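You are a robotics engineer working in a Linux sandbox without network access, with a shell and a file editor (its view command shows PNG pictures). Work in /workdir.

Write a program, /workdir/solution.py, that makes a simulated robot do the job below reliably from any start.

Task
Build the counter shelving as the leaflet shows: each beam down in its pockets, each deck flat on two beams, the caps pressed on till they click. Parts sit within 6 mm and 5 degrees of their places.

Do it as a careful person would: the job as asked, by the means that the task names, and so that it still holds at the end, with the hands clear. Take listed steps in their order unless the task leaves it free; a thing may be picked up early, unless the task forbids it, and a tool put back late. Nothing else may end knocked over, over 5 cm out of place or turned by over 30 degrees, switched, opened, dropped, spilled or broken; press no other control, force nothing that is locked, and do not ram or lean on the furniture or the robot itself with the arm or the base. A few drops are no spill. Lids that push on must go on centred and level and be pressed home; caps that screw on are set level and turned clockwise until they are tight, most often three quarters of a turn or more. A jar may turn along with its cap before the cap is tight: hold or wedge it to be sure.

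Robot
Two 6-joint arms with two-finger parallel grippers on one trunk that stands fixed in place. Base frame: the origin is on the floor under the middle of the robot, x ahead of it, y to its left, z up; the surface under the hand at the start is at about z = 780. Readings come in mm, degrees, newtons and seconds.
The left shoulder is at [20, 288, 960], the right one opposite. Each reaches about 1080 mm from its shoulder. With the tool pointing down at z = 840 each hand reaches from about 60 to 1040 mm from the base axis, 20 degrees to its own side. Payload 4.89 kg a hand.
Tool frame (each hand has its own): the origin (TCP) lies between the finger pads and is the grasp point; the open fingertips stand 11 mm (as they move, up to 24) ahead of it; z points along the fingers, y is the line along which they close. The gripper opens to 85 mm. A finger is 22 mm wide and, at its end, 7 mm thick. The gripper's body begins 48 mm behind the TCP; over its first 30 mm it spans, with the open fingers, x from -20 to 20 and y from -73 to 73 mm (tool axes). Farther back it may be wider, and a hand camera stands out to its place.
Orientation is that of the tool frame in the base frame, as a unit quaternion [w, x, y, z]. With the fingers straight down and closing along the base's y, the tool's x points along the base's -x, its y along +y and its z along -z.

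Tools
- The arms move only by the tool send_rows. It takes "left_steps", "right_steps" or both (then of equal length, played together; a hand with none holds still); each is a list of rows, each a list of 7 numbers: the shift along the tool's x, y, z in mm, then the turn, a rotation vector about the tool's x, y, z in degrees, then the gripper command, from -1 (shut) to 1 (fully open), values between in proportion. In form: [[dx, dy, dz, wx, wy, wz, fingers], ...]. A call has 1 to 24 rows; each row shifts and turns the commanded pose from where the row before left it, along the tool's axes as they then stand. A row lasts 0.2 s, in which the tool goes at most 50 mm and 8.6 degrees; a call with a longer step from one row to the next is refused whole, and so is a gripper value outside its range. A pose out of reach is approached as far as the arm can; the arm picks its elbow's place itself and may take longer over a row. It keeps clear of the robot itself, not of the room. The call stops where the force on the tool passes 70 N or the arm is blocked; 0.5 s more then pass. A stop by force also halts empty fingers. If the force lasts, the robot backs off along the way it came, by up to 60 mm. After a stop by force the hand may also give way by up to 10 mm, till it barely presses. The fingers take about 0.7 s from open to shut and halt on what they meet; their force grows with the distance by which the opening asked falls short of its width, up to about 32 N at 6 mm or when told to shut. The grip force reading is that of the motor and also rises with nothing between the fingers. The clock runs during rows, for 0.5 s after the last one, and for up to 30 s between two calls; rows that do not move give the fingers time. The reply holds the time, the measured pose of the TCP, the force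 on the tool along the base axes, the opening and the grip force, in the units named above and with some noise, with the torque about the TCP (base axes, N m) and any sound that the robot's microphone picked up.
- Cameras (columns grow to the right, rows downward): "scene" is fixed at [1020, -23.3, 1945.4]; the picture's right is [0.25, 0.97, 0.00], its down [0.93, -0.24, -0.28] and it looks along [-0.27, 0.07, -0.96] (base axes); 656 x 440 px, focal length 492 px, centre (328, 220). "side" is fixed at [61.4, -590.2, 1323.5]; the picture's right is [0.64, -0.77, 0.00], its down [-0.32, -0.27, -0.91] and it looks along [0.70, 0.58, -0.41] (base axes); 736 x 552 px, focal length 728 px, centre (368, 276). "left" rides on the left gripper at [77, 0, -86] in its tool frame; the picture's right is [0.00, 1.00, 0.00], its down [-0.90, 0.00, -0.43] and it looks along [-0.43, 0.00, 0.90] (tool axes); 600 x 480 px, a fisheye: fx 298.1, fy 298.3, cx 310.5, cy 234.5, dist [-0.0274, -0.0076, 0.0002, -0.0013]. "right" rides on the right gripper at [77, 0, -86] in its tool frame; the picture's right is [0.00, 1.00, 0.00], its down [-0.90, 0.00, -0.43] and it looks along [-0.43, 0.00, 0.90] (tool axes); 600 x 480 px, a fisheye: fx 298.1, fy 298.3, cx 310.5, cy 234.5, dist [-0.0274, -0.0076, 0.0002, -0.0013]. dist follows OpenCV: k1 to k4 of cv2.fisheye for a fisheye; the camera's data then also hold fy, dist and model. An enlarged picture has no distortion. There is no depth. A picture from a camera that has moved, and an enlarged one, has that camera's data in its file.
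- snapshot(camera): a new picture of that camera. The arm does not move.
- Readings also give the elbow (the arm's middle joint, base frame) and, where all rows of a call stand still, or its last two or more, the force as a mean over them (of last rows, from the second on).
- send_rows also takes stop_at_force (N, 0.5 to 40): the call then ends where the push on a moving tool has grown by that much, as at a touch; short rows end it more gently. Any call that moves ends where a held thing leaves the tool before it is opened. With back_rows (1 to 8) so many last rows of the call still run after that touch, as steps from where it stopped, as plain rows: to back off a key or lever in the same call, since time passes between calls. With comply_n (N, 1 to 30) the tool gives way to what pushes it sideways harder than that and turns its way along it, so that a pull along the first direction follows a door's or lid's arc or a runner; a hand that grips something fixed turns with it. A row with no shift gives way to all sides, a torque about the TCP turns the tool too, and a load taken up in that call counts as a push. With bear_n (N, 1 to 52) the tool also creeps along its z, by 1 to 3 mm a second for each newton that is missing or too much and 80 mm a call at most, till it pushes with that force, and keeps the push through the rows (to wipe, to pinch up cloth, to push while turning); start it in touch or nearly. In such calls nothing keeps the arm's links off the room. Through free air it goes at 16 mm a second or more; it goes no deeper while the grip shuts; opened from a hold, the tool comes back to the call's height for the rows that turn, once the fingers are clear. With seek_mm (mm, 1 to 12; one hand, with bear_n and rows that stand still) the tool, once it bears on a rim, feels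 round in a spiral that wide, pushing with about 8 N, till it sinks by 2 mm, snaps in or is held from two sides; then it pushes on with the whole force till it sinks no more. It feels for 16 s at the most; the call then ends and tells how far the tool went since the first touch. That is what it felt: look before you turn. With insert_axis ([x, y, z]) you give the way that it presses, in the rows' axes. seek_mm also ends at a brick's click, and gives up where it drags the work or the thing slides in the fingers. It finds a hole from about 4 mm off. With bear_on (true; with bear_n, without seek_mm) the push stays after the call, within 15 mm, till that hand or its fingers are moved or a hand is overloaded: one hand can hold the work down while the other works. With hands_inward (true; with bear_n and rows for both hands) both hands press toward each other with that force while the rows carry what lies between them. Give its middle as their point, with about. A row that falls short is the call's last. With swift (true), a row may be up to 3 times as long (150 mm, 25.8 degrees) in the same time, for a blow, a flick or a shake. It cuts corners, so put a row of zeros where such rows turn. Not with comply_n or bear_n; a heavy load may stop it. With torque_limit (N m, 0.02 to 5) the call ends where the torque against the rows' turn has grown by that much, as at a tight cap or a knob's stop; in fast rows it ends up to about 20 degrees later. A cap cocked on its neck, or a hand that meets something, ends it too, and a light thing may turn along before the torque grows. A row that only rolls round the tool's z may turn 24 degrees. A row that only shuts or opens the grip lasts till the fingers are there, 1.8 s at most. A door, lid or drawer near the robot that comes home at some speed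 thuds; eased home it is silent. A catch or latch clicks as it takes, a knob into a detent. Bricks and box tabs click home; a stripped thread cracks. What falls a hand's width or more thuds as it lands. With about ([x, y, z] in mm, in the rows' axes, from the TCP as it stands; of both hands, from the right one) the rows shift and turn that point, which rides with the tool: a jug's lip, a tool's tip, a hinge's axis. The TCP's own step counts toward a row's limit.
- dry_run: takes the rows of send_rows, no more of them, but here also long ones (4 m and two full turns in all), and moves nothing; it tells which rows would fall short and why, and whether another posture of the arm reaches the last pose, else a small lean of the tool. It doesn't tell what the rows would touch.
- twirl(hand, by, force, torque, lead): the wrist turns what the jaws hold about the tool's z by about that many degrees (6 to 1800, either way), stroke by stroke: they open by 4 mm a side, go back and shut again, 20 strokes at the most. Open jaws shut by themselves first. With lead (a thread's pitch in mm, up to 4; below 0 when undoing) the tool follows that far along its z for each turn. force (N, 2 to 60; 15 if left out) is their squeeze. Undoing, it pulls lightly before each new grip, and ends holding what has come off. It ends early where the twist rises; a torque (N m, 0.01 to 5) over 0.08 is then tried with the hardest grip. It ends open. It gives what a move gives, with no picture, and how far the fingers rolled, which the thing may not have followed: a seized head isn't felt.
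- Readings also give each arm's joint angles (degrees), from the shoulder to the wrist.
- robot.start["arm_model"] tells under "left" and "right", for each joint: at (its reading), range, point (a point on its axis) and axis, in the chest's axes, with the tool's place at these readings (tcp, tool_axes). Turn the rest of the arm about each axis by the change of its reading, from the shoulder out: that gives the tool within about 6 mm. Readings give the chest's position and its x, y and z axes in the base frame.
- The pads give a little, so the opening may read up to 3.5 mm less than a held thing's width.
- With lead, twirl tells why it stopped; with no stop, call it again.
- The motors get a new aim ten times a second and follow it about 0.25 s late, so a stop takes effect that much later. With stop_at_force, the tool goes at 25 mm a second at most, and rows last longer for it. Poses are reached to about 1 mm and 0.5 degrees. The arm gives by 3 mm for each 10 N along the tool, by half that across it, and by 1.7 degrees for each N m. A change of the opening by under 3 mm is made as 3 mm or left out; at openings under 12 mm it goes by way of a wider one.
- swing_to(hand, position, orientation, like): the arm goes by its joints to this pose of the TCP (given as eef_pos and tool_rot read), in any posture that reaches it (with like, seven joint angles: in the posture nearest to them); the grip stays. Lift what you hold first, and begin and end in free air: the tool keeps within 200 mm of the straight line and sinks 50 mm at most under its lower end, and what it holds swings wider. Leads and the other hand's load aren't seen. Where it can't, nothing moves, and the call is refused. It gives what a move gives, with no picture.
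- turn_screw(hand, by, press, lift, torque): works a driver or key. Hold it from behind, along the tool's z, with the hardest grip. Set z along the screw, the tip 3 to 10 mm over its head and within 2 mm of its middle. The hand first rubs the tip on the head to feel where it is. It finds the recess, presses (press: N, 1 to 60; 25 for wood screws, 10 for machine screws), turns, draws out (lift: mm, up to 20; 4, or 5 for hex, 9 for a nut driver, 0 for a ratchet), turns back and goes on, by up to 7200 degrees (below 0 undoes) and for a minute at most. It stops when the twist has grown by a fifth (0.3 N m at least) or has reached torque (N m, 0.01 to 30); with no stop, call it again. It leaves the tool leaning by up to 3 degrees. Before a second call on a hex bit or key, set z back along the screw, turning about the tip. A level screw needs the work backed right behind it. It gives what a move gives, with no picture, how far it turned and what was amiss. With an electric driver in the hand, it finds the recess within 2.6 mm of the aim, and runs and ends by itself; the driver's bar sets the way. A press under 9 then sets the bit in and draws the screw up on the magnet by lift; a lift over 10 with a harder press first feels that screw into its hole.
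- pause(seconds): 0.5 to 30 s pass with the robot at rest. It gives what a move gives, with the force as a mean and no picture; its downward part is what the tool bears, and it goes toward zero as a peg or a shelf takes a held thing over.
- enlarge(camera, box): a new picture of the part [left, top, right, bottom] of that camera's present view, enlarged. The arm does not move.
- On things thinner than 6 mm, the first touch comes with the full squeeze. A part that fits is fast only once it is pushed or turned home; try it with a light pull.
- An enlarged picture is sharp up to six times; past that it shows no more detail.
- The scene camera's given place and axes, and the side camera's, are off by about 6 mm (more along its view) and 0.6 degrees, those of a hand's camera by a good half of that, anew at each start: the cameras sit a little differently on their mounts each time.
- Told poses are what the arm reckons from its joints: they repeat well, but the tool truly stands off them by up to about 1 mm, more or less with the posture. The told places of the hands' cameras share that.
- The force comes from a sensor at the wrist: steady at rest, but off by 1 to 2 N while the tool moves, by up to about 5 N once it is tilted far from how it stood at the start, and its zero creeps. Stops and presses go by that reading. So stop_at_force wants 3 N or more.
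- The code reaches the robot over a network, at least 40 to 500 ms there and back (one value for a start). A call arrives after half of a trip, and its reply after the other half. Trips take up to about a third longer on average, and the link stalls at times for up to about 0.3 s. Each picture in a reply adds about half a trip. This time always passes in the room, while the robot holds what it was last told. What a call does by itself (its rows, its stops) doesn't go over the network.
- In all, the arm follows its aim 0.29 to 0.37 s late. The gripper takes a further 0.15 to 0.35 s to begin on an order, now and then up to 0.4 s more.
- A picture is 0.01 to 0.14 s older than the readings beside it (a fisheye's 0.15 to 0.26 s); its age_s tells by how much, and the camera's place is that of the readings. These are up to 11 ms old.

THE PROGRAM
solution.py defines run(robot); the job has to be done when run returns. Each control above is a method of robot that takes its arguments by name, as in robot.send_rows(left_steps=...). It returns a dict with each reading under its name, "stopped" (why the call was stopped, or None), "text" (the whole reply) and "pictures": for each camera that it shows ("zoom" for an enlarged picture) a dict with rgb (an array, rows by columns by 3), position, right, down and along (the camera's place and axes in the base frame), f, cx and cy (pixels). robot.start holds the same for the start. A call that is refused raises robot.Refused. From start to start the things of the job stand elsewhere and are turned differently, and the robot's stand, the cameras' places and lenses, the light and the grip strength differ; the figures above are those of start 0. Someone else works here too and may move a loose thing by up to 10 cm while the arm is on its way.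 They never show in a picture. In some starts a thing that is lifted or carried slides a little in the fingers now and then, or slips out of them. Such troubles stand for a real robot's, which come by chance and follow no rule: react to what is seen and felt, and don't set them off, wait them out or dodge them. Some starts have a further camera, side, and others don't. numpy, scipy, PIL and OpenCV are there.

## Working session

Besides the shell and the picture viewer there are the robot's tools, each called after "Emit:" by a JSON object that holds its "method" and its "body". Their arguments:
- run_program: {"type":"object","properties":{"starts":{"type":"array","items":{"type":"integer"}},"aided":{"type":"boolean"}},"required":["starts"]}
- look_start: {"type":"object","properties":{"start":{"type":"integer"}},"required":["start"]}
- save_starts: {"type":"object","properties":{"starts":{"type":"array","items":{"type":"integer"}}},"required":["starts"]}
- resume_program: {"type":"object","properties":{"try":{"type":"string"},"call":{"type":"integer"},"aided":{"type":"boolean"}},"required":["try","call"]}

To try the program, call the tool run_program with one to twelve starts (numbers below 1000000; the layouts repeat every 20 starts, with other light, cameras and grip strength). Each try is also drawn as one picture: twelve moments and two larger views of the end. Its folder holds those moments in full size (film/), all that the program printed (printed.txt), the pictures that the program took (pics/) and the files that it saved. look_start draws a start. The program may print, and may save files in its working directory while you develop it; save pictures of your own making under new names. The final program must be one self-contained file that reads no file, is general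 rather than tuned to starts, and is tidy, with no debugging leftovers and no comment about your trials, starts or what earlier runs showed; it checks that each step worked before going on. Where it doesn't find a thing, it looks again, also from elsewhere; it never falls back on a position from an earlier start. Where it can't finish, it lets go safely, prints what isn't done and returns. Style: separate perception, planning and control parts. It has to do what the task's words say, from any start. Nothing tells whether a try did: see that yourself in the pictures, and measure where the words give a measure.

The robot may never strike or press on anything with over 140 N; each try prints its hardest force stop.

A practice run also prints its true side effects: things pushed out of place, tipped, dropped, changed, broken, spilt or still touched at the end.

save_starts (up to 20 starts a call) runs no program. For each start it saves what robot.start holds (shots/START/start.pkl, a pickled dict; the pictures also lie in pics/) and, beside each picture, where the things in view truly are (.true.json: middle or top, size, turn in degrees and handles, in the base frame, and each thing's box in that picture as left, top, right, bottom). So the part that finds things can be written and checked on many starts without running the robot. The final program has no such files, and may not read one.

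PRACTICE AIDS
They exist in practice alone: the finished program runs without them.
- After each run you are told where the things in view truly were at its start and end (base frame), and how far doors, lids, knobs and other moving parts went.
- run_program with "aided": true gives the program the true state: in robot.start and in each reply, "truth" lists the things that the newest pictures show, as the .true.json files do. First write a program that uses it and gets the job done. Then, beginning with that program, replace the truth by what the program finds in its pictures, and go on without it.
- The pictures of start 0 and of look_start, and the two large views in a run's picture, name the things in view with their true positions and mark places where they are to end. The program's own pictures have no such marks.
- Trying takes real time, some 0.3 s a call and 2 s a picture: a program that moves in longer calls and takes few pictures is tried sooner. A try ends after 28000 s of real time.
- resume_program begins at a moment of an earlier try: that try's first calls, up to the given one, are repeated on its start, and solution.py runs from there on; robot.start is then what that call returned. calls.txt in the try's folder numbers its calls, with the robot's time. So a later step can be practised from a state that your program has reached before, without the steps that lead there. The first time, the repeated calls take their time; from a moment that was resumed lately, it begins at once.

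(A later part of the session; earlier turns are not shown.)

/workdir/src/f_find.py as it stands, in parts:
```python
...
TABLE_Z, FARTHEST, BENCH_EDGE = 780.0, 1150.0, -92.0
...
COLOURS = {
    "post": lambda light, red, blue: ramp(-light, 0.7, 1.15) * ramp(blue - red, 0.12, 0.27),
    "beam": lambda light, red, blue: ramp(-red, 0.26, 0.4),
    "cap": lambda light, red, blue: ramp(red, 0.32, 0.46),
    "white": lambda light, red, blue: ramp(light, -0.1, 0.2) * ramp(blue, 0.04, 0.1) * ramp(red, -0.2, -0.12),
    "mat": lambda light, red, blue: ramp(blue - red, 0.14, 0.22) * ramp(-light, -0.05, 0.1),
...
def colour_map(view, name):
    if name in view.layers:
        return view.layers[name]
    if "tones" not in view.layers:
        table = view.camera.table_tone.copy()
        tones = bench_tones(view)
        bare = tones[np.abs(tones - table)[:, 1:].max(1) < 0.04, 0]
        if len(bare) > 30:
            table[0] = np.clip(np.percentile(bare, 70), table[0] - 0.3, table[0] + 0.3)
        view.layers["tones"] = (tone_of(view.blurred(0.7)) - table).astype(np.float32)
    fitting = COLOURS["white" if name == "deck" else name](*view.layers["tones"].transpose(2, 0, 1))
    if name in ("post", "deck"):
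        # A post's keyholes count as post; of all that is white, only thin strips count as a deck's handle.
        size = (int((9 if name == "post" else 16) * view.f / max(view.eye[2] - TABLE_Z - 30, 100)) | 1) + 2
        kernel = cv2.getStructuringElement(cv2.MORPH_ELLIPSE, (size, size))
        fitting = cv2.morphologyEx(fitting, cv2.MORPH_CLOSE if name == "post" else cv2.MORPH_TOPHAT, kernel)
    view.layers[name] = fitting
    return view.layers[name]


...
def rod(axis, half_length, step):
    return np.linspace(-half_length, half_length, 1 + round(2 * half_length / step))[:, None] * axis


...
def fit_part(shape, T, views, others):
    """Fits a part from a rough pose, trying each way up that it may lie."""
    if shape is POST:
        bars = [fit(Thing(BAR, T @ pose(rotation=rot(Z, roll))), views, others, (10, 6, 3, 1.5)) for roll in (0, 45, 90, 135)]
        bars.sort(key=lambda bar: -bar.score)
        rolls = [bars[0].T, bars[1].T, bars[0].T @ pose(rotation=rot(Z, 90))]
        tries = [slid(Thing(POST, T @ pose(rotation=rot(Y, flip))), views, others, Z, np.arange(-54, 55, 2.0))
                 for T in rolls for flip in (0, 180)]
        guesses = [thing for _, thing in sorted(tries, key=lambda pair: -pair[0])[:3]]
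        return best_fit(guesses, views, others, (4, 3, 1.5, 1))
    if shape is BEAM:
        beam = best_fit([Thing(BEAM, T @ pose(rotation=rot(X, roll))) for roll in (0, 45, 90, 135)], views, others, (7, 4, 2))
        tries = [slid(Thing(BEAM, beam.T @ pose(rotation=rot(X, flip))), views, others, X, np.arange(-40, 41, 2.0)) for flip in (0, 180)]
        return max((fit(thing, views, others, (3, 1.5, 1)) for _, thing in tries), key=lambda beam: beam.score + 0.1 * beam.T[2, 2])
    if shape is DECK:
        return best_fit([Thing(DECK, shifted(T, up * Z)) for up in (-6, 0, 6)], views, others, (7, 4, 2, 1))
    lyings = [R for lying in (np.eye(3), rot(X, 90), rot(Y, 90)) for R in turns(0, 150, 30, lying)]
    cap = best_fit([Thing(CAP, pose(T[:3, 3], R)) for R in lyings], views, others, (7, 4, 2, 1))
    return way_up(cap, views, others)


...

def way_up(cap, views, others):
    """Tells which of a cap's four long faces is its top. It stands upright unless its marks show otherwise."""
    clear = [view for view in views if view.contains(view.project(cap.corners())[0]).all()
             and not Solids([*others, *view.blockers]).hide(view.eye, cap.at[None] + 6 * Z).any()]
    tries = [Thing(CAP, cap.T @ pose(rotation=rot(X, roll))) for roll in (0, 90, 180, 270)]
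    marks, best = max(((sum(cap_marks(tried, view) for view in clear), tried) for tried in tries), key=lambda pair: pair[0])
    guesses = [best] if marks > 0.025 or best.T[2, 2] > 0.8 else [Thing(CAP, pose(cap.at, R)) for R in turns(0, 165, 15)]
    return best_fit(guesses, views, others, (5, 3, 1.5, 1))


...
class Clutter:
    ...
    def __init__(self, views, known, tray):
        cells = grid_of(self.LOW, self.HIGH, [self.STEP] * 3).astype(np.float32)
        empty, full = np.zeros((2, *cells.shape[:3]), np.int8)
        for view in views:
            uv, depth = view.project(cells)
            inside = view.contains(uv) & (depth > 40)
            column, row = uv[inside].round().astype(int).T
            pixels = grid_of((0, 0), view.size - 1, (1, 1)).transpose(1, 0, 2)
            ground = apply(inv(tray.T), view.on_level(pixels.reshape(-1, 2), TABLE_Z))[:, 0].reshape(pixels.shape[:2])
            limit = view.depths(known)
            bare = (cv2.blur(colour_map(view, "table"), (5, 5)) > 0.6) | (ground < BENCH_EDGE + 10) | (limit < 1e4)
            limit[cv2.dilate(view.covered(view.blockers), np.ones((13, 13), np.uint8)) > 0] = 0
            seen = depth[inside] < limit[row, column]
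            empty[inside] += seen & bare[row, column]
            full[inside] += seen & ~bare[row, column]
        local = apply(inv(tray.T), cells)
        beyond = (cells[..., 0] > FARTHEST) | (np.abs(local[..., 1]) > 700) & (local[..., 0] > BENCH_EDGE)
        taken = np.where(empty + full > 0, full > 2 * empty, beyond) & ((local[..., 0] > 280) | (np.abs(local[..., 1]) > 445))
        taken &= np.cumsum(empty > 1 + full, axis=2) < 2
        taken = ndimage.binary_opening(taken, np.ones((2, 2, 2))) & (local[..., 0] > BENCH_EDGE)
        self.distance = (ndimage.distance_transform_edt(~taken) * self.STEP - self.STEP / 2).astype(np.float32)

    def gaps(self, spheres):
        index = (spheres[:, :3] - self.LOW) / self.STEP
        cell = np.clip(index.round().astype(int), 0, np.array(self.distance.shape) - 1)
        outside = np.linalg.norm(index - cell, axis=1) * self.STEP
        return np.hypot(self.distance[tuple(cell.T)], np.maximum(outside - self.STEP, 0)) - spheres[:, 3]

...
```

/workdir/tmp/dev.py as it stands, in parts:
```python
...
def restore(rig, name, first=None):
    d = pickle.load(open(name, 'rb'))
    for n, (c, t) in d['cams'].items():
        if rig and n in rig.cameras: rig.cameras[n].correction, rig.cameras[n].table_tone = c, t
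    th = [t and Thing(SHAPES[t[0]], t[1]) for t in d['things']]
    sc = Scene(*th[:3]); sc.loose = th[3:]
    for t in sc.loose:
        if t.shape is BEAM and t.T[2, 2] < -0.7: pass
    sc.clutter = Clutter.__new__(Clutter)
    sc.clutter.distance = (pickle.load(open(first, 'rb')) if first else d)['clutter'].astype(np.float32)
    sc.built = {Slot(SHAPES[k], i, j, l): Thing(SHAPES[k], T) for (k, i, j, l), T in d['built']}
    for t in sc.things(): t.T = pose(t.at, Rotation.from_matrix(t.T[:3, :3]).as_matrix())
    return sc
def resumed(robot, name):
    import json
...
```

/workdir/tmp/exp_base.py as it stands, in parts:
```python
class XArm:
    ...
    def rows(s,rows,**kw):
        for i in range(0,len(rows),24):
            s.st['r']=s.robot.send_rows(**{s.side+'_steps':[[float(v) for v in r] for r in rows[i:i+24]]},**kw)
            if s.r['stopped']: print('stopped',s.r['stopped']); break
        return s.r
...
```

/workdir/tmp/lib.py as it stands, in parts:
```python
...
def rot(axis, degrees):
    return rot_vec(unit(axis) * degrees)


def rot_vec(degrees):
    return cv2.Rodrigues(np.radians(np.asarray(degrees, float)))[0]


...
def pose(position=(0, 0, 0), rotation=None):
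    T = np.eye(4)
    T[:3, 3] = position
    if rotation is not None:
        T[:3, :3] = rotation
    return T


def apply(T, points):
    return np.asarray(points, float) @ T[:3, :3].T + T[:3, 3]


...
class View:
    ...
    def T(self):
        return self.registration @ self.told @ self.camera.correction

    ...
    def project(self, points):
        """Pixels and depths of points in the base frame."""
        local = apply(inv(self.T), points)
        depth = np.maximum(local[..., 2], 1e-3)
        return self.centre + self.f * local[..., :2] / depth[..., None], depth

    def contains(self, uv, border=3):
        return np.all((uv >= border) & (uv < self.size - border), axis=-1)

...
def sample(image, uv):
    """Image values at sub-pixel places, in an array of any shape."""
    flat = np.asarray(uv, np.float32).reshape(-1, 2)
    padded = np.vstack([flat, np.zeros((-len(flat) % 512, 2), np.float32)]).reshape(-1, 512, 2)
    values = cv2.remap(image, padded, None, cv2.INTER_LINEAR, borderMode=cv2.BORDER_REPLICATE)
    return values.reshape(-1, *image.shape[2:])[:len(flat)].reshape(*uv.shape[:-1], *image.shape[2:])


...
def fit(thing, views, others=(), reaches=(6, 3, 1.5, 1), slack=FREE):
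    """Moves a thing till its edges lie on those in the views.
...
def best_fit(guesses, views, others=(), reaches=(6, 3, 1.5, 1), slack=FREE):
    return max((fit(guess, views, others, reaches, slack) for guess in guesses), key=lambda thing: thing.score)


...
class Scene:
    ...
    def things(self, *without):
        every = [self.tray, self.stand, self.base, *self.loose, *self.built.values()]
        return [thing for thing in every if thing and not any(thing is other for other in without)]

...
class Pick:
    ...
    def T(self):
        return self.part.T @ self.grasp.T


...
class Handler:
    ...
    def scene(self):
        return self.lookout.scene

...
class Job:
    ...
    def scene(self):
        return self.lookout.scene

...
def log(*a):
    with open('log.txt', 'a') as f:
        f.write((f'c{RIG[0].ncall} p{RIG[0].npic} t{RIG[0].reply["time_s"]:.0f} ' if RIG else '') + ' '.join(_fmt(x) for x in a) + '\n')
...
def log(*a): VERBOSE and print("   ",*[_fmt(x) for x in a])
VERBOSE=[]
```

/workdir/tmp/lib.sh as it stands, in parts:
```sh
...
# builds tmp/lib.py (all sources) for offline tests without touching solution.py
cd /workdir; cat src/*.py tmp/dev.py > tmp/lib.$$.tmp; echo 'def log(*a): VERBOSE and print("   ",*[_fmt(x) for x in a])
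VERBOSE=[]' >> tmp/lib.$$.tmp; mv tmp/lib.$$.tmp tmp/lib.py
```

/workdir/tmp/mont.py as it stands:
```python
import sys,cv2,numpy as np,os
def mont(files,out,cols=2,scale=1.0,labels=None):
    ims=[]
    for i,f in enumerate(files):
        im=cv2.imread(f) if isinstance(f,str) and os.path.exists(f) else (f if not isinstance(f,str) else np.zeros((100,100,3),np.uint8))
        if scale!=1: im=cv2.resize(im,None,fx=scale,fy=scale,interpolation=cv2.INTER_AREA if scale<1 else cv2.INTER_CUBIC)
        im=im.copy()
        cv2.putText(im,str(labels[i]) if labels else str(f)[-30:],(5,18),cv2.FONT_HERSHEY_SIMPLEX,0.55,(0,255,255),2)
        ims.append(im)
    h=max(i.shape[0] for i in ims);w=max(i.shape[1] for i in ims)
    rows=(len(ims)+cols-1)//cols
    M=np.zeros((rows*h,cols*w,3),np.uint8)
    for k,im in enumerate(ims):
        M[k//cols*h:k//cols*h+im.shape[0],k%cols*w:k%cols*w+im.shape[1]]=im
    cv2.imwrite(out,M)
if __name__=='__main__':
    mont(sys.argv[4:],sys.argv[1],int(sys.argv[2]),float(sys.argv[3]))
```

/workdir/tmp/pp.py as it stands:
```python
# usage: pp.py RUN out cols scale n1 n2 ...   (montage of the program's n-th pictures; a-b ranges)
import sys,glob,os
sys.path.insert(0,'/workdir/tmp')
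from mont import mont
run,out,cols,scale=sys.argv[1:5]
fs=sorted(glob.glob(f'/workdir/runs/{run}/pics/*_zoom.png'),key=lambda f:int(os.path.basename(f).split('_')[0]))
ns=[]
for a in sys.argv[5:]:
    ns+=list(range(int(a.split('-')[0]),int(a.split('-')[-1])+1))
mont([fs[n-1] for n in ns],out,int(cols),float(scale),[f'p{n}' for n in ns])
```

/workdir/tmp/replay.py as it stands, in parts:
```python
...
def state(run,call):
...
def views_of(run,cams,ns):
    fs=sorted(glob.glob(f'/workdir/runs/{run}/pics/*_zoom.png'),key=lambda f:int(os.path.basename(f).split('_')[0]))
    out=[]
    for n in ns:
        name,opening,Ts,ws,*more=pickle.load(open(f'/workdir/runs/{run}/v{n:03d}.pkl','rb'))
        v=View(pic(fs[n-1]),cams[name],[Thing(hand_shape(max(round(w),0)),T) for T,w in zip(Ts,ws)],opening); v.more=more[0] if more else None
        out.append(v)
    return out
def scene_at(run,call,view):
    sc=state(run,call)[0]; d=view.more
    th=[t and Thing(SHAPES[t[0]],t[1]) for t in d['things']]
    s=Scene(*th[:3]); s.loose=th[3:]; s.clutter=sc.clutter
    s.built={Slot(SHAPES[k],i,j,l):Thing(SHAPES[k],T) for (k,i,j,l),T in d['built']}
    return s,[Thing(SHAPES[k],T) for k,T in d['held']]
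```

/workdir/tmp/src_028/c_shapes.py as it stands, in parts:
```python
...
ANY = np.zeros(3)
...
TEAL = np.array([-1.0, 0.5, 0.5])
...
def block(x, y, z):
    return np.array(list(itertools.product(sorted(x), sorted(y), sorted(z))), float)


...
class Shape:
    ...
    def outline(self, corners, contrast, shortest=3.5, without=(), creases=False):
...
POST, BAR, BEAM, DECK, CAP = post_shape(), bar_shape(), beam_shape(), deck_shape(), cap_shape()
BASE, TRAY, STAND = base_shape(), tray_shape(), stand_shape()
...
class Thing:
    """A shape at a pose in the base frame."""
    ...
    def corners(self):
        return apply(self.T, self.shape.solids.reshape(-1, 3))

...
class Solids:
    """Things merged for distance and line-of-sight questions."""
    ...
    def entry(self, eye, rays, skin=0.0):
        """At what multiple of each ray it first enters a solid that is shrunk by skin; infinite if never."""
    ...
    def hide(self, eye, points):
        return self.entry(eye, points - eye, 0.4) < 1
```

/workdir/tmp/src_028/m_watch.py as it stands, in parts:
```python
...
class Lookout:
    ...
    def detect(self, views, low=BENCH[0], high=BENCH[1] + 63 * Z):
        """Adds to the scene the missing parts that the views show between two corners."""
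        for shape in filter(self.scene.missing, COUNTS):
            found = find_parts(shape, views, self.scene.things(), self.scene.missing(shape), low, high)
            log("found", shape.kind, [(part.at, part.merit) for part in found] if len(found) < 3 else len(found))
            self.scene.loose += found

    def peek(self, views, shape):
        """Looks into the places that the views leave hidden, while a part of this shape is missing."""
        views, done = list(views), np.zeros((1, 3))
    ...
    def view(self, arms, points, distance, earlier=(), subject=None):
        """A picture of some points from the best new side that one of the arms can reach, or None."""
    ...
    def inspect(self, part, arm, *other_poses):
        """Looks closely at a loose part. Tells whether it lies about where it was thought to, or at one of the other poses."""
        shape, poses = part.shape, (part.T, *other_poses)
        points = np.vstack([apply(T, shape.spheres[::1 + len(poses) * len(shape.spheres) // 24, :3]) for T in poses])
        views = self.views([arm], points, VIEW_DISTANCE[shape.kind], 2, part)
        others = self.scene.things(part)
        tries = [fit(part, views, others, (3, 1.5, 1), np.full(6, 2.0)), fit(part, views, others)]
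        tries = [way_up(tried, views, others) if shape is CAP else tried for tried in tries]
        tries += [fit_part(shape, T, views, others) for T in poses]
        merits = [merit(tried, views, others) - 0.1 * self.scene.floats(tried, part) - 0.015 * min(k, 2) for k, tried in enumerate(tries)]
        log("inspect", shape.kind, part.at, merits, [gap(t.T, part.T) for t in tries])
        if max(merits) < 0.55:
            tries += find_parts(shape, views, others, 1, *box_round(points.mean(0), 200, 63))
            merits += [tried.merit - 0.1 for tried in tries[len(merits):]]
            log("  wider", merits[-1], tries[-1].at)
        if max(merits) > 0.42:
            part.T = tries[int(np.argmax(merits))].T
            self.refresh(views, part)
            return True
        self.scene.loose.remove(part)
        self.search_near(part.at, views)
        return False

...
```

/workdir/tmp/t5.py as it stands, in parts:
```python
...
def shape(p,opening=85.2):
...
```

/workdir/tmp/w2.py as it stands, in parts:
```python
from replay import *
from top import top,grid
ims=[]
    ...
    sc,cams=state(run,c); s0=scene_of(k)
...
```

View /workdir/tmp/m1.png

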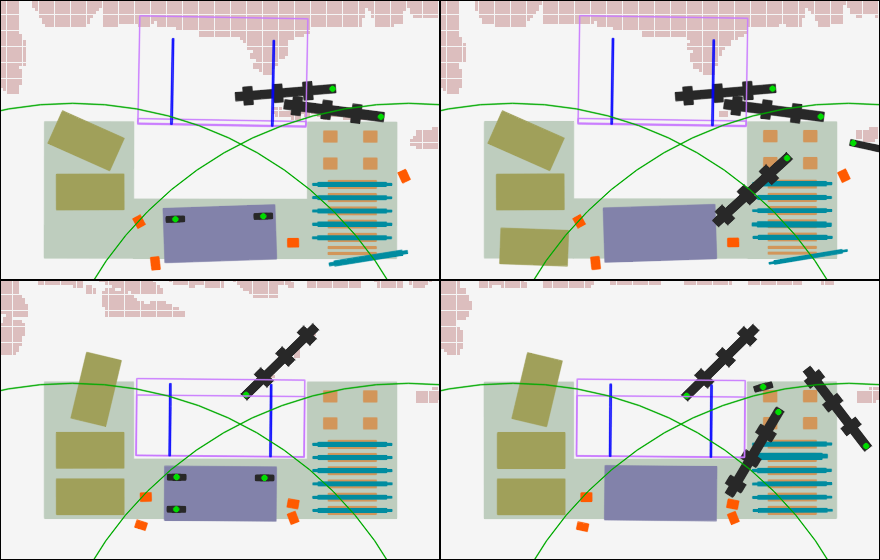

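```bash
cd /workdir; python3 - <<'EOF'
p='src/f_find.py'; s=open(p).read()
old=s[s.index('        taken = ndimage.binary_opening(taken'):s.index('    def gaps(self, spheres):')]
new='''        self.taken = ndimage.binary_opening(taken, np.ones((2, 2, 2))) & (local[..., 0] > BENCH_EDGE)
        self.leave_out(known)

    def leave_out(self, things):
        """Clears what these things account for: the space in the stand, and the low patches that parts and their shadows leave."""
        index = np.argwhere(self.taken)
        cells = self.LOW + index * self.STEP
        for stand in (thing for thing in things if thing.shape is STAND):
            planes = spatial.ConvexHull(np.vstack([stand.corners(), stand.corners() * (1, 1, 0)])).equations
            within = ((cells @ planes[:, :3].T + planes[:, 3]).max(1) < self.STEP) & (cells[:, 0] < FARTHEST)
            self.taken[tuple(index[within].T)] = False
        parts, labels = Solids([thing for thing in things if thing.shape.kind in COLOURS]), ndimage.label(self.taken)[0]
        for label, patch in enumerate(ndimage.find_objects(labels), 1):
            cells = self.LOW + (np.argwhere(labels[patch] == label) + [axis.start for axis in patch]) * self.STEP
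            if cells[:, 2].max() < TABLE_Z + 45 and np.mean(parts.gaps(np.c_[cells, np.zeros(len(cells))]) < 25) > 0.5:
                self.taken[labels == label] = False
        self.distance = (ndimage.distance_transform_edt(~self.taken) * self.STEP - self.STEP / 2).astype(np.float32)

'''
s=s.replace(old,new)
open(p,'w').write(s)
p='src/m_watch.py'; s=open(p).read()
s=s.replace('''            self.scene.loose += found
''','''            self.scene.loose += found
            if found and self.scene.clutter:
                self.scene.clutter.leave_out(found)
''')
open(p,'w').write(s)
p='tmp/dev.py'; s=open(p).read()
s=s.replace('''astype(np.float32)
    sc.built''','''astype(np.float32); sc.clutter.taken = sc.clutter.distance < 0; sc.clutter.leave_out(sc.things())
    sc.built''')
open(p,'w').write(s)
p='tmp/plan0.py'; s=open(p).read()
s=s.replace('''    return sc
def say''','''    sc.clutter.taken=sc.clutter.distance<0; sc.clutter.leave_out(sc.things())
    return sc
def say''')
open(p,'w').write(s)
EOF
sed -n '/^class Solids/,/^def /p' src/c_shapes.py; grep -n -A8 'def corners' src/c_shapes.py; cd tmp; python3 w2.py | cut -c1-100; grep -e MOVE -e SEATED -e STAGE -e 'inspect beam' ../runs/028_start111/log.txt | grep -e beam -e STAGE | cut -c1-190
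```

```text
class Solids:
    """Things merged for distance and line-of-sight questions."""

    def __init__(self, things, clutter=None):
        self.clutter = clutter
        self.planes = np.concatenate([t.planes() for t in things]) if things else np.zeros((0, 6, 4))

    @staticmethod
    def distances(planes, points):
        d = (points @ planes[..., :3].reshape(-1, 3).T - planes[..., 3].ravel()).reshape(len(points), -1, 6)
        outside = np.maximum(d, 0)
        return np.sqrt(np.einsum("ijk,ijk->ij", outside, outside)) + np.minimum(d.max(2), 0)

    def near(self, points, reach):
        middle = (points.min(0) + points.max(0)) / 2
        reach += np.linalg.norm(points - middle, axis=1).max()
        return self.planes[self.distances(self.planes, middle[None])[0] < reach] if len(self.planes) else self.planes

    def clearance(self, spheres, enough=30.0):
        """Least distance between the spheres and the solids, counted up to enough."""
        enough = min(enough, self.clutter.clearance(spheres)) if self.clutter else enough
        planes = self.near(spheres[:, :3], spheres[:, 3].max() + max(enough, 0))
        if not len(planes):
            return enough
        return min(enough, float((self.distances(planes, spheres[:, :3]).min(1) - spheres[:, 3]).min()))

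    def gaps(self, spheres):
        """Distance of each sphere from the solids, counted up to 30."""
        planes = self.near(spheres[:, :3], 45.0)
        return self.distances(planes, spheres[:, :3]).min(1) - spheres[:, 3] if len(planes) else np.full(len(spheres), 30.0)

    def entry(self, eye, rays, skin=0.0):
        """At what multiple of each ray it first enters a solid that is shrunk by skin; infinite if never."""
        if not len(self.planes) or not len(rays):
            return np.full(len(rays), np.inf)
        normals = self.planes[..., :3].reshape(-1, 3)
        rate = rays @ normals.T
        rate[np.abs(rate) < 1e-9] = 1e-9
        t = (self.planes[..., 3].ravel() - skin - normals @ eye) / rate
        enter = np.where(rate < 0, t, 0).reshape(len(rays), -1, 6).max(2)
        leave = np.where(rate > 0, t, np.inf).reshape(len(rays), -1, 6).min(2)
        return np.where((enter > 0) & (enter < leave), enter, np.inf).min(1)

    def hide(self, eye, points):
        return self.entry(eye, points - eye, 0.4) < 1
278:    def corners(self):
279-        return apply(self.T, self.shape.solids.reshape(-1, 3))
280-
281-    def spheres(self):
282-        return moved(self.T, self.shape.spheres)
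283-
284-
285-def joined(things):
286-    """Several things as a rigid one, in the frame of the first."""
028_start101 ['[1010 -112  787] az95 el0 roll0', '[ 964 -234  790] az83 el0 roll11'] [928.47  47.11 
[1010 -112  787] az95 el0 roll0 [0, 11] [([1019, -224, 794], [-0.0, -0.0, -1.0], 67), ([1017, -207, 
[ 964 -234  790] az83 el0 roll11 [0, 4] [([950, -345, 797], [-0.0, -0.0, -1.0], 115), ([952, -328, 7
028_start113 ['[1037  -99  789] az-46 el-1 roll1'] [800.83  50.45 784.45] [ 0.08  0.15 -0.53] | was 
[1037  -99  789] az-46 el-1 roll1 [1, 6] [([1002, -63, 796], [-0.0, -0.0, -1.0], 7), ([1019, -81, 79
c172 p62 t416 inspect beam [571.1 -274.3 786.0] [0.69 0.68 0.67] [[1.23 1.31] [1.28 3.87] [1.27 3.76]]
c172 p62 t416 MOVE Pick beam [571.8 -274.6 787.0 52.1 64.0 82.2] left -14.3 [5.06 19.1 0.00 -12.7 -121.0 121.0]
c212 p82 t475 SEATED rear beam of level 1 0.82 133.3 [0.01 0.32 -3.07 -0.03 -0.14 0.06]
c219 p84 t501 inspect beam [713.5 -280.4 799.6] [0.88 0.87 0.86] [[1.48 0.61] [1.60 1.30] [1.65 1.60]]
c219 p84 t501 MOVE Pick beam [714.7 -280.4 798.8 -0.43 -0.72 90.2] right 21.3 [6.90 0.00 25.3 179.0 0.00 18.8]
c262 p105 t562 SEATED front beam of level 1 0.80 144.1 [-0.16 0.70 -0.95 0.03 -0.47 -0.52]
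c304 p123 t650 inspect beam [649.7 -281.1 799.3] [0.80 0.79 0.78] [[1.38 0.15] [1.41 1.15] [1.51 0.38]]
c304 p123 t650 MOVE Pick beam [649.1 -279.9 798.8 -2.07 -2.04 90.1] right 19.3 [-5.10 0.00 25.3 179.0 0.00 18.8]
c338 p138 t704 SEATED rear beam of level 2 0.78 171.1 [0.44 0.82 0.02 0.01 0.08 -0.31]
c343 p140 t718 inspect beam [681.8 -279.6 798.8] [0.84 0.84 0.81] [[1.12 0.79] [1.17 1.08] [1.17 0.82]]
c343 p140 t718 MOVE Pick beam [682.1 -280.4 799.5 -1.87 -2.04 90.2] right 15.1 [5.10 0.00 25.3 -0.00 -168.0 -0.00]
c377 p155 t771 SEATED front beam of level 2 0.78 121.7 [0.45 0.16 -0.31 -0.05 0.10 0.06]
c417 p173 t870 inspect beam [765.3 -290.7 801.9] [0.51 0.62 0.61] [[1.04 0.96] [5.82 3.68] [14.6 23.3]]
c417 p173 t870 MOVE Drag beam [768.7 -290.4 797.2 59.7 59.6 75.2] right 90.5 [790.0 -407.0 797.2 56.3 64.7 81.6] True [771.9 -354.9 827.8]
c434 p176 t911 inspect beam [774.0 -319.6 797.2] [0.10 -0.01 0.69 -0.03] [[0.27 1.17] [6.86 5.34] [43.2 166.0] [43.1 136.4]]
c434 p176 t911 MOVE Pick beam [777.8 -276.6 800.1 -71.9 -62.5 63.0] right 12.3 [39.9 -23.6 0.00 -89.6 9.42 -9.42]
c472 p193 t973 SEATED front beam of level 3 0.80 123.3 [0.01 0.01 0.06 -0.03 0.00 0.03]
c478 p195 t990 inspect beam [747.1 -279.0 798.6] [0.88 0.87 0.86] [[0.42 0.61] [0.70 1.99] [0.70 2.02]]
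c478 p195 t990 MOVE Pick beam [747.5 -278.8 798.6 0.44 0.47 90.1] right 15.6 [-15.8 0.00 24.9 0.00 140.0 0.00]
c511 p210 t1036 SEATED rear beam of level 3 0.74 112.9 [0.21 -0.05 -0.21 -0.02 -0.22 -0.14]
```

```bash
cd /workdir; sed -n '/^def beam_shape/,/^def deck/p' src/c_shapes.py; python3 tmp/pp.py 028_start111 tmp/m1.png 4 0.55 61 62 172 173 175 176 81 82
```

```text
def beam_shape():
    """Origin in the middle, x along the beam, z up. The end tabs are flush with the underside."""
    tabs = [block((85.5 * s, 98.5 * s), (-1.5, 1.5), (-11, 8)) for s in (-1, 1)]
    shape = Shape("beam", [box(85.5, 4, (-11, 11))] + tabs, 5.0)
    shape.outline(box(85.4, 3.85, (-10.85, 10.85)), TEAL, without=(0, 1), creases=True)
    for s, tab in zip((-1, 1), tabs):
        shape.outline(block((86 * s, 98.4 * s), (-1.4, 1.4), (-10.5, 8)), TEAL, 2.0, without=((1 - s) // 2,))
    shape.spheres = np.vstack([fill(shape.solids[0], 4)] + [fill(t, 1.5) for t in tabs])
    return shape


def deck_shape():
```

View /workdir/tmp/m1.png

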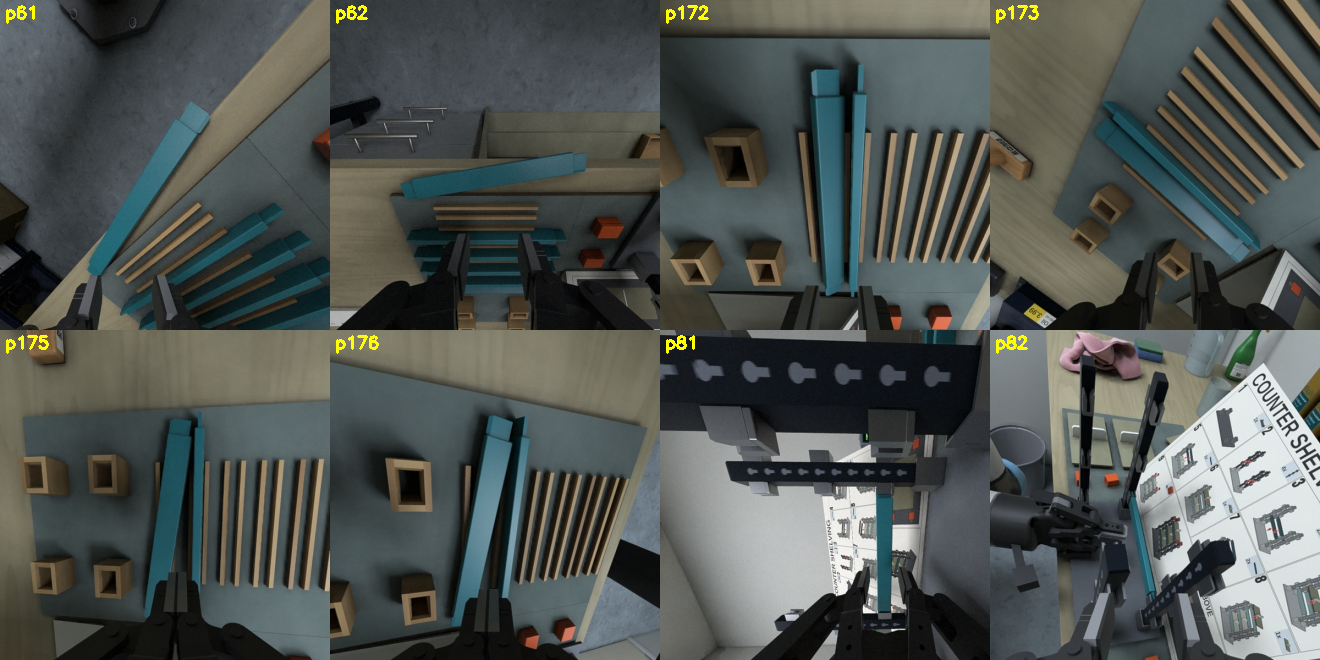

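```bash
cd /workdir/tmp; export OMP_NUM_THREADS=1; cat > w3.py <<'EOF'
from replay import *
run='028_start111'; sc,cams=state(run,172); rows=[]
for ns,T in(([61,62],pose((571.8,-274.6,787),rot_vec(np.array([52.1,64,82.2])))),([172,173],pose((768.7,-290.4,797.2),rot_vec(np.array([59.7,59.6,75.2])))),([175,176],pose((777.8,-276.6,800.1),rot_vec(np.array([-71.9,-62.5,63]))))):
    V=views_of(run,cams,ns); row=[]
    for v in V:
        for s in(1,-1):
            uv=v.project(apply(T,(90*s,0,0))[None])[0][0]; K=5
            im=cv2.resize(cv2.getRectSubPix(np.ascontiguousarray(v.rgb[:,:,::-1]).astype(np.uint8),(64,64),tuple(map(float,uv))),None,fx=K,fy=K,interpolation=cv2.INTER_CUBIC)
            P=np.array([(80,0,11),(85.5,0,11),(85.5,0,8),(98.5,0,8),(98.5,0,-11),(80,0,-11)])*(s,1,1)
            for p in (v.project(apply(T,P))[0]-uv+32)*K: cv2.circle(im,tuple(map(int,p)),2,(0,0,255),-1)
            row.append(im)
    rows.append(np.hstack(row))
cv2.imwrite('m1.png',np.vstack(rows))
EOF
python3 w3.py
```

```text
(no output)
```

View /workdir/tmp/m1.png

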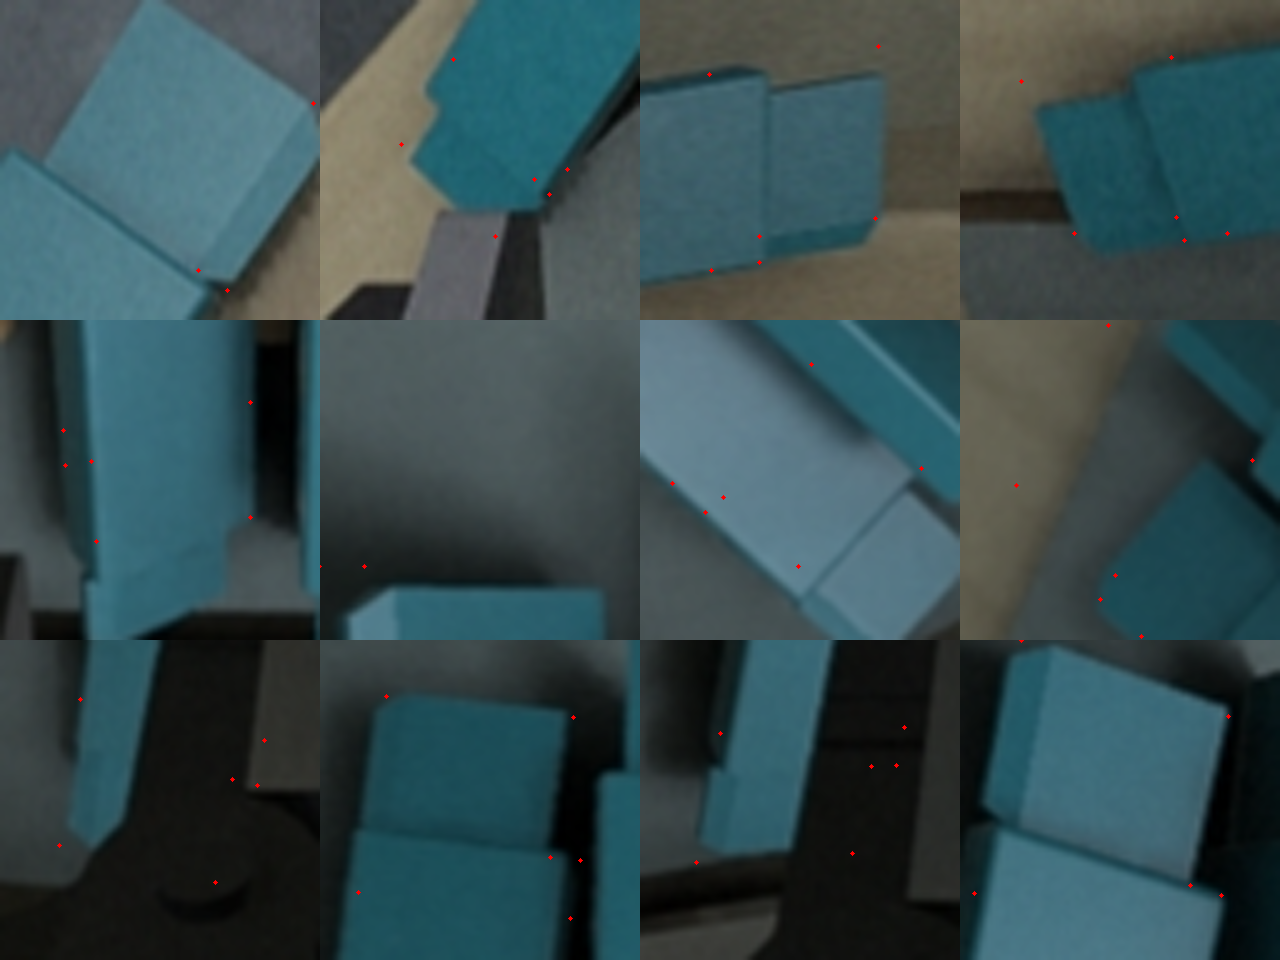

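```bash
cd /workdir; sed -n '/^class Shape/,/^def post/p' src/c_shapes.py | head -75
```

```text
class Shape:
    """A rigid thing: solid pieces, and points on the edges that show in pictures.

    An edge point has a place, a tangent, the normals of its two faces, the way out of the
    surface and the surface's contrast. Outline points show only where one face is turned away."""

    def __init__(self, kind, solids, spacing=6.0, symmetries=None):
        self.kind, self.solids, self.spacing = kind, np.array(solids), spacing
        self.planes = np.array([planes_of(c) for c in solids])
        self.symmetries = [pose(rotation=R) for R in symmetries or (np.eye(3), rot(Z, 180))]
        self.edges = np.zeros((0, 20))
        self.spheres, self.coloured = np.zeros((0, 4)), slice(None)

    def line(self, a, b, face, other, out, contrast, outline, detail=0.0):
        a, b = np.asarray(a, float), np.asarray(b, float)
        count = max(1, round(np.linalg.norm(b - a) / self.spacing))
        rows = [[*(a + (b - a) * (i + 0.5) / count), *unit(b - a), *face, *other, *unit(out), *contrast, outline, detail]
                for i in range(count)]
        self.edges = np.vstack([self.edges, rows])

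    def outline(self, corners, contrast, shortest=3.5, without=(), creases=False):
        normals = planes_of(corners)[:, :3]
        for i, j in itertools.combinations(range(6), 2):
            ends = corners[sorted(set(FACE_CORNERS[i]) & set(FACE_CORNERS[j]))]
            if len(ends) == 2 and np.linalg.norm(ends[1] - ends[0]) >= shortest and not {i, j} & set(without):
                self.line(*ends, normals[i], normals[j], normals[i] + normals[j], contrast, True)
                if creases:
                    self.line(*ends, normals[i], normals[j], normals[i] + normals[j], ANY, False)

    def patch(self, points, normal, contrast, detail=0.0, closed=True, hole=False):
        """The border of a flat patch; detail is its least size, for views too coarse to show it."""
        points = np.asarray(points, float)
        for a, b in list(zip(points, np.roll(points, -1, 0)))[:None if closed else -1]:
            out = np.cross(b - a, normal)
            out *= np.sign(out @ (a - points.mean(0))) * (-1 if hole else 1)
            self.line(a, b, normal, normal, out, contrast, False, detail)


POST_LENGTH, POCKET_FLOOR, POCKET_HEIGHT, LEVEL_PITCH = 250.0, 62.0, 18.0, 75.0
SOCKET_X, SOCKET_Y, SOCKET_DEPTH, PLATE_THICKNESS, MAT_THICKNESS = 40.0, 110.0, 34.0, 8.0, 8.0
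BEAM_HEIGHT, DECK_CLEAT, CAP_HEIGHT, CAP_ROOF = 22.0, 7.0, 18.0, 5.5


def post_shape():
```

```bash
cd /workdir; python3 - <<'EOF'
p='src/c_shapes.py'; s=open(p).read()
s=s.replace('''        shape.outline(block((86 * s, 98.4 * s), (-1.4, 1.4), (-10.5, 8)), TEAL, 2.0, without=((1 - s) // 2,))
''','''        shape.outline(block((86 * s, 98.4 * s), (-1.4, 1.4), (-10.7, 8)), TEAL, 2.0, without=((1 - s) // 2,))
        for side in (-Y, Y):
            shape.patch([(x * s, 1.5 * side[1], -8.4) for x in (86, 98)], side, ANY, 2.5, closed=False)
''')
s=s.replace('''            out *= np.sign(out @ (a - points.mean(0))) * (-1 if hole else 1)''','''            out *= math.copysign(1, out @ (a - points.mean(0))) * (-1 if hole else 1)''')
s=s.replace("The end tabs are flush with the underside.","The end tabs taper to an edge that is flush with the underside.")
open(p,'w').write(s)
p='src/f_find.py'; s=open(p).read()
s=s.replace('''        return max((fit(thing, views, others, (3, 1.5, 1)) for _, thing in tries), key=lambda beam: beam.score + 0.1 * beam.T[2, 2])
''','''        return way_up(best_fit([thing for _, thing in tries], views, others, (3, 1.5, 1)), views, others)
''')
old=s[s.index('def way_up('):s.index('    clear = [view for view in views if view.contains(view.project(cap.corners())')]
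new='''def notch_marks(beam, view, others):
    """How much more of the beam's colour a view shows along its tabs' lower edges than in the notches above them."""
    total, flipped = 0.0, Thing(BEAM, beam.T @ pose(rotation=rot(X, 180)))
    for end in (-92, 92):
        notch, edge = (apply(T, rod(X, 4, 2) + (end, 0, 9.7)) for T in (beam.T, flipped.T))
        points = np.vstack([notch, edge])
        uv = view.project(points)[0]
        open_behind = all(np.isinf(Solids([thing]).entry(view.eye, spot - view.eye)).all() for thing, spot in ((beam, notch), (flipped, edge)))
        if open_behind and view.contains(uv).all() and not Solids([*others, *view.blockers]).hide(view.eye, points).any():
            total -= np.diff(sample(colour_map(view, "beam"), uv).reshape(2, -1).mean(1)[::-1])[0]
    return total


def way_up(part, views, others):
    """Tells a part's top from its other sides, where its outline alone doesn't."""
    if part.shape is BEAM:
        tries = [fit(Thing(BEAM, part.T @ pose(rotation=rot(X, roll))), views, others, (2, 1.5, 1)) for roll in (0, 180)]
        log("way up", [(t.score, t.T[2, 2], sum(notch_marks(t, view, others) for view in views)) for t in tries])
        return max(tries, key=lambda beam: beam.score + 0.1 * beam.T[2, 2] + 0.05 * sum(notch_marks(beam, view, others) for view in views))
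    return cap_way_up(part, views, others) if part.shape is CAP else part


def cap_way_up(cap, views, others):
    """Tells which of a cap's four long faces is its top. It stands upright unless its marks show otherwise."""
'''
s=s.replace(old,new)
open(p,'w').write(s)
p='src/m_watch.py'; s=open(p).read()
s=s.replace('''        tries = [way_up(tried, views, others) if shape is CAP else tried for tried in tries]
''','''        tries = [way_up(tried, views, others) for tried in tries]
''')
open(p,'w').write(s)
EOF
cd tmp; export OMP_NUM_THREADS=1; cat > w3.py <<'EOF'
from replay import *
lib.VERBOSE.append(1)
run='028_start111'; sc,cams=state(run,172); rows=[]
for ns,T in(([61,62],pose((571.8,-274.6,787),rot_vec(np.array([52.1,64,82.2])))),([172,173],pose((768.7,-290.4,797.2),rot_vec(np.array([59.7,59.6,75.2])))),([175,176],pose((777.8,-276.6,800.1),rot_vec(np.array([-71.9,-62.5,63])))),([83,84],pose((714.7,-280.4,798.8),rot(Z,90))),([122,123],pose((649.1,-280,798.8),rot(Z,90)))):
    V=views_of(run,cams,ns); s,_=scene_at(run,172,V[0]); me=min(s.loose,key=lambda t:np.linalg.norm(t.at-T[:3,3]))
    b=fit_part(BEAM,T,V,s.things(me)); print(ns,b.at,b.score,b.T[:3,2],T[:3,2])
EOF
python3 w3.py
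```

```text
    way up [[0.73 -0.32 3.00] [0.68 0.32 -3.00]]
[61, 62] [ 571.87 -274.54  787.01] 0.7256376922023418 [-0.93 -0.16 -0.32] [0.95 0.16 0.27]
    way up [[0.71 -0.54 1.76] [0.69 0.55 -1.60]]
[172, 173] [ 768.2  -276.02  798.89] 0.7131113949707242 [-0.84 -0.   -0.54] [0.97 0.   0.22]
    way up [[0.75 0.04 0.00] [0.72 -0.04 0.00]]
[175, 176] [ 777.56 -277.02  799.87] 0.7516255536611154 [-0.99  0.15  0.04] [-0.99  0.15  0.02]
    way up [[0.89 1.00 0.00] [0.86 -1.00 0.00]]
[83, 84] [ 714.87 -280.35  798.73] 0.8877101848786262 [-0.03 -0.    1.  ] [0. 0. 1.]
    way up [[0.80 1.00 0.00] [0.76 -1.00 0.00]]
[122, 123] [ 649.05 -279.74  798.82] 0.8044223223411077 [-0.04  0.    1.  ] [0. 0. 1.]
```

```bash
cd /workdir; python3 - <<'EOF'
p='src/f_find.py'; s=open(p).read()
s=s.replace('''            total -= np.diff(sample(colour_map(view, "beam"), uv).reshape(2, -1).mean(1)[::-1])[0]
''','''            in_notch, on_edge = sample(colour_map(view, "beam"), uv).reshape(2, -1).mean(1)
            total += on_edge - in_notch
''')
s=s.replace('''        log("way up", [(t.score, t.T[2, 2], sum(notch_marks(t, view, others) for view in views)) for t in tries])
        return max(tries, key=lambda beam: beam.score + 0.1 * beam.T[2, 2] + 0.05 * sum(notch_marks(beam, view, others) for view in views))
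''','''        return max(tries, key=lambda beam: beam.score + 0.2 * (beam.T[2, 2] > 0.9) + 0.05 * sum(notch_marks(beam, view, others) for view in views))
''')
open(p,'w').write(s)
EOF
f(){ awk -v a=$2 -v b=$3 '{c=substr($1,2)+0} c>=a&&c<=b' runs/$1/log.txt | grep -v -e '  post' | cut -c1-${4:-170}; }; f 028_start114 239 273; echo; f 028_start118 150 200
```

```text
c239 p80 t590 inspect beam [615.4 -279.9 802.0] [0.72 0.83 0.82] [[3.45 2.15] [3.27 9.89] [3.27 10.1]]
c239 p80 t590 MOVE Pick beam [615.4 -280.0 798.8 -0.34 -0.61 90.0] right 22.0 [6.90 0.00 25.3 179.0 0.00 18.8]
c243 p81 t604 glance 0.60 48.4 [0.11 -0.37 0.01] 0.22
c245 p81 t609 approach None [0.21 -0.47 0.91 -0.26 -0.19 0.01] [-0.50 0.60 0.80]
c246 p81 t610 shut 8.00 8 [0.20 0.70 0.70] 37.1
c247 p81 t614 lifted 8.00 [-0.40 0.60 -1.00]
c248 p82 t614 load 1 False 0.79 52.2 [-0.12 -0.58 -0.05 0.03 -0.00 0.11]
c248 p82 t614 INSERT rear beam of level 1 1.26
c251 p82 t628 watched True [-267.4 0.10 237.3]
c253 p84 t628 shelving 0.61 122.1 [-0.15 0.56 0.14 0.01 0.04 0.04]
c253 p84 t628 shelving 0.79 612.7 [0.27 0.11 0.32 0.07 0.02 0.09]
c253 p84 t628 load 2 True 0.84 140.6 [-0.62 0.91 0.84 -0.16 -0.32 -0.08]
c253 p84 t628 align [-0.44 -0.58 -0.57] 0.42 False
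c259 p87 t640 shelving 0.64 229.5 [-0.11 0.19 0.22 -0.01 -0.05 0.04]
c259 p87 t640 shelving 0.79 590.1 [0.41 -0.01 0.09 0.08 0.05 0.04]
c259 p87 t640 load 3 True 0.80 144.9 [0.54 0.02 -2.83 0.76 -1.70 -0.03]
c261 p87 t651 TROUBLE the rear beam of level 1 has slid too far in the fingers
c261 p87 t651 STAGE [695.0 -425.8 791.0 0.00 0.00 0.00]
c265 p88 t668 load 1 False 0.79 53.8 [-0.05 -0.07 -0.03 0.00 0.00 -0.04]
c267 p88 t674 put down stopped in row 12 (right hand): the force on the tool changed by as much as was asked; the commanded pose now lies on the row's line, as far along 
c269 p88 t677 CHECKPOINT built 4 real 759 cpu 133 MB 832
c273 p90 t703 inspect beam [695.8 -426.0 790.9] [0.64 0.68 0.67] [[0.40 3.11] [0.39 5.35] [0.40 5.41]]
c273 p90 t703 MOVE Pick beam [695.9 -425.7 791.0 5.30 -0.19 -0.07] right 4.20 [12.0 0.00 17.5 0.00 180.0 0.00]

c152 p58 t330 inspect beam [779.1 -178.8 801.5] [0.79 0.85 0.75] [[2.42 2.67] [2.15 2.70] [2.61 3.41]]
c152 p58 t330 MOVE Pick beam [778.6 -178.9 799.4 -1.07 -1.14 90.3] right 19.0 [6.90 0.00 25.3 179.0 0.00 18.8]
c156 p59 t341 glance 0.58 46.7 [0.02 -0.22 0.17] 0.16
c158 p59 t346 approach None [0.08 -0.34 0.17 0.05 -0.12 0.01] [0.10 0.30 0.60]
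c159 p59 t347 shut 8.00 8 [-0.10 0.40 0.40] 38.9
c160 p59 t349    reply [stopped in row 7 (right hand): the held thing left the tool; the commanded pose is now the measured one] []
c163 p59 t355 LOST [778.6 -172.0 854.8]
c169 p62 t365 found beam [[[779.4 -178.5 799.1] 0.84]]
c169 p62 t365 TROUBLE a part has slipped out of the right hand
c169 p62 t365 CHECKPOINT built 4 real 430 cpu 79 MB 845
c173 p64 t395 inspect beam [779.4 -178.5 799.1] [0.81 0.80 0.79] [[1.01 1.11] [1.16 1.61] [1.17 1.77]]
c173 p64 t395 MOVE Pick beam [779.5 -179.1 799.9 -0.70 -0.57 89.7] right 16.7 [-6.90 0.00 25.3 -0.00 -168.0 -0.00]
c177 p65 t406 glance 0.52 42.2 [-0.51 0.17 0.21] 0.23
c179 p65 t410 approach None [0.37 -0.25 -0.54 -0.10 0.07 0.04] [0.60 0.10 1.00]
c180 p65 t412 shut 8.00 8 [0.10 0.20 0.90] 38.9
c181 p65 t415 lifted 8.00 [0.50 0.60 -0.10]
c182 p66 t415 load 1 False 0.69 41.5 [0.00 0.36 -0.03 -0.02 0.00 -0.07]
c182 p66 t415 INSERT rear beam of level 1 2.13
c185 p66 t427 watched True [-267.0 0.84 238.9]
c187 p68 t427 shelving 0.71 133.1 [1.30 -0.38 -0.21 -0.02 -0.02 -0.01]
c187 p68 t427 shelving 0.75 572.4 [-0.48 0.85 0.23 -0.03 0.03 -0.06]
c187 p68 t427 load 2 True 0.79 132.1 [-0.38 -0.62 -2.63 0.02 1.99 0.09]
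c187 p68 t427 TROUBLE the rear beam of level 1 has slid too far in the fingers
c187 p68 t427 STAGE [785.0 35.6 791.0 -0.00 -0.00 -90.0]
c190 p69 t444 load 1 False 0.80 49.7 [-0.00 0.12 -0.05 0.01 0.00 0.01]
c192 p69 t449 put down stopped in row 12 (right hand): the force on the tool changed by as much as was asked; the commanded pose now lies on the row's line, as far along 
c194 p69 t452 CHECKPOINT built 4 real 552 cpu 113 MB 845
c198 p71 t488 inspect beam [784.8 36.1 791.7] [0.89 0.88 0.86] [[0.65 1.83] [0.71 2.10] [0.71 2.13]]
c198 p71 t488 MOVE Pick beam [784.7 35.6 792.1 1.24 -1.13 -90.0] right 12.6 [-6.90 -0.00 19.3 -0.00 -168.0 -0.00]
```

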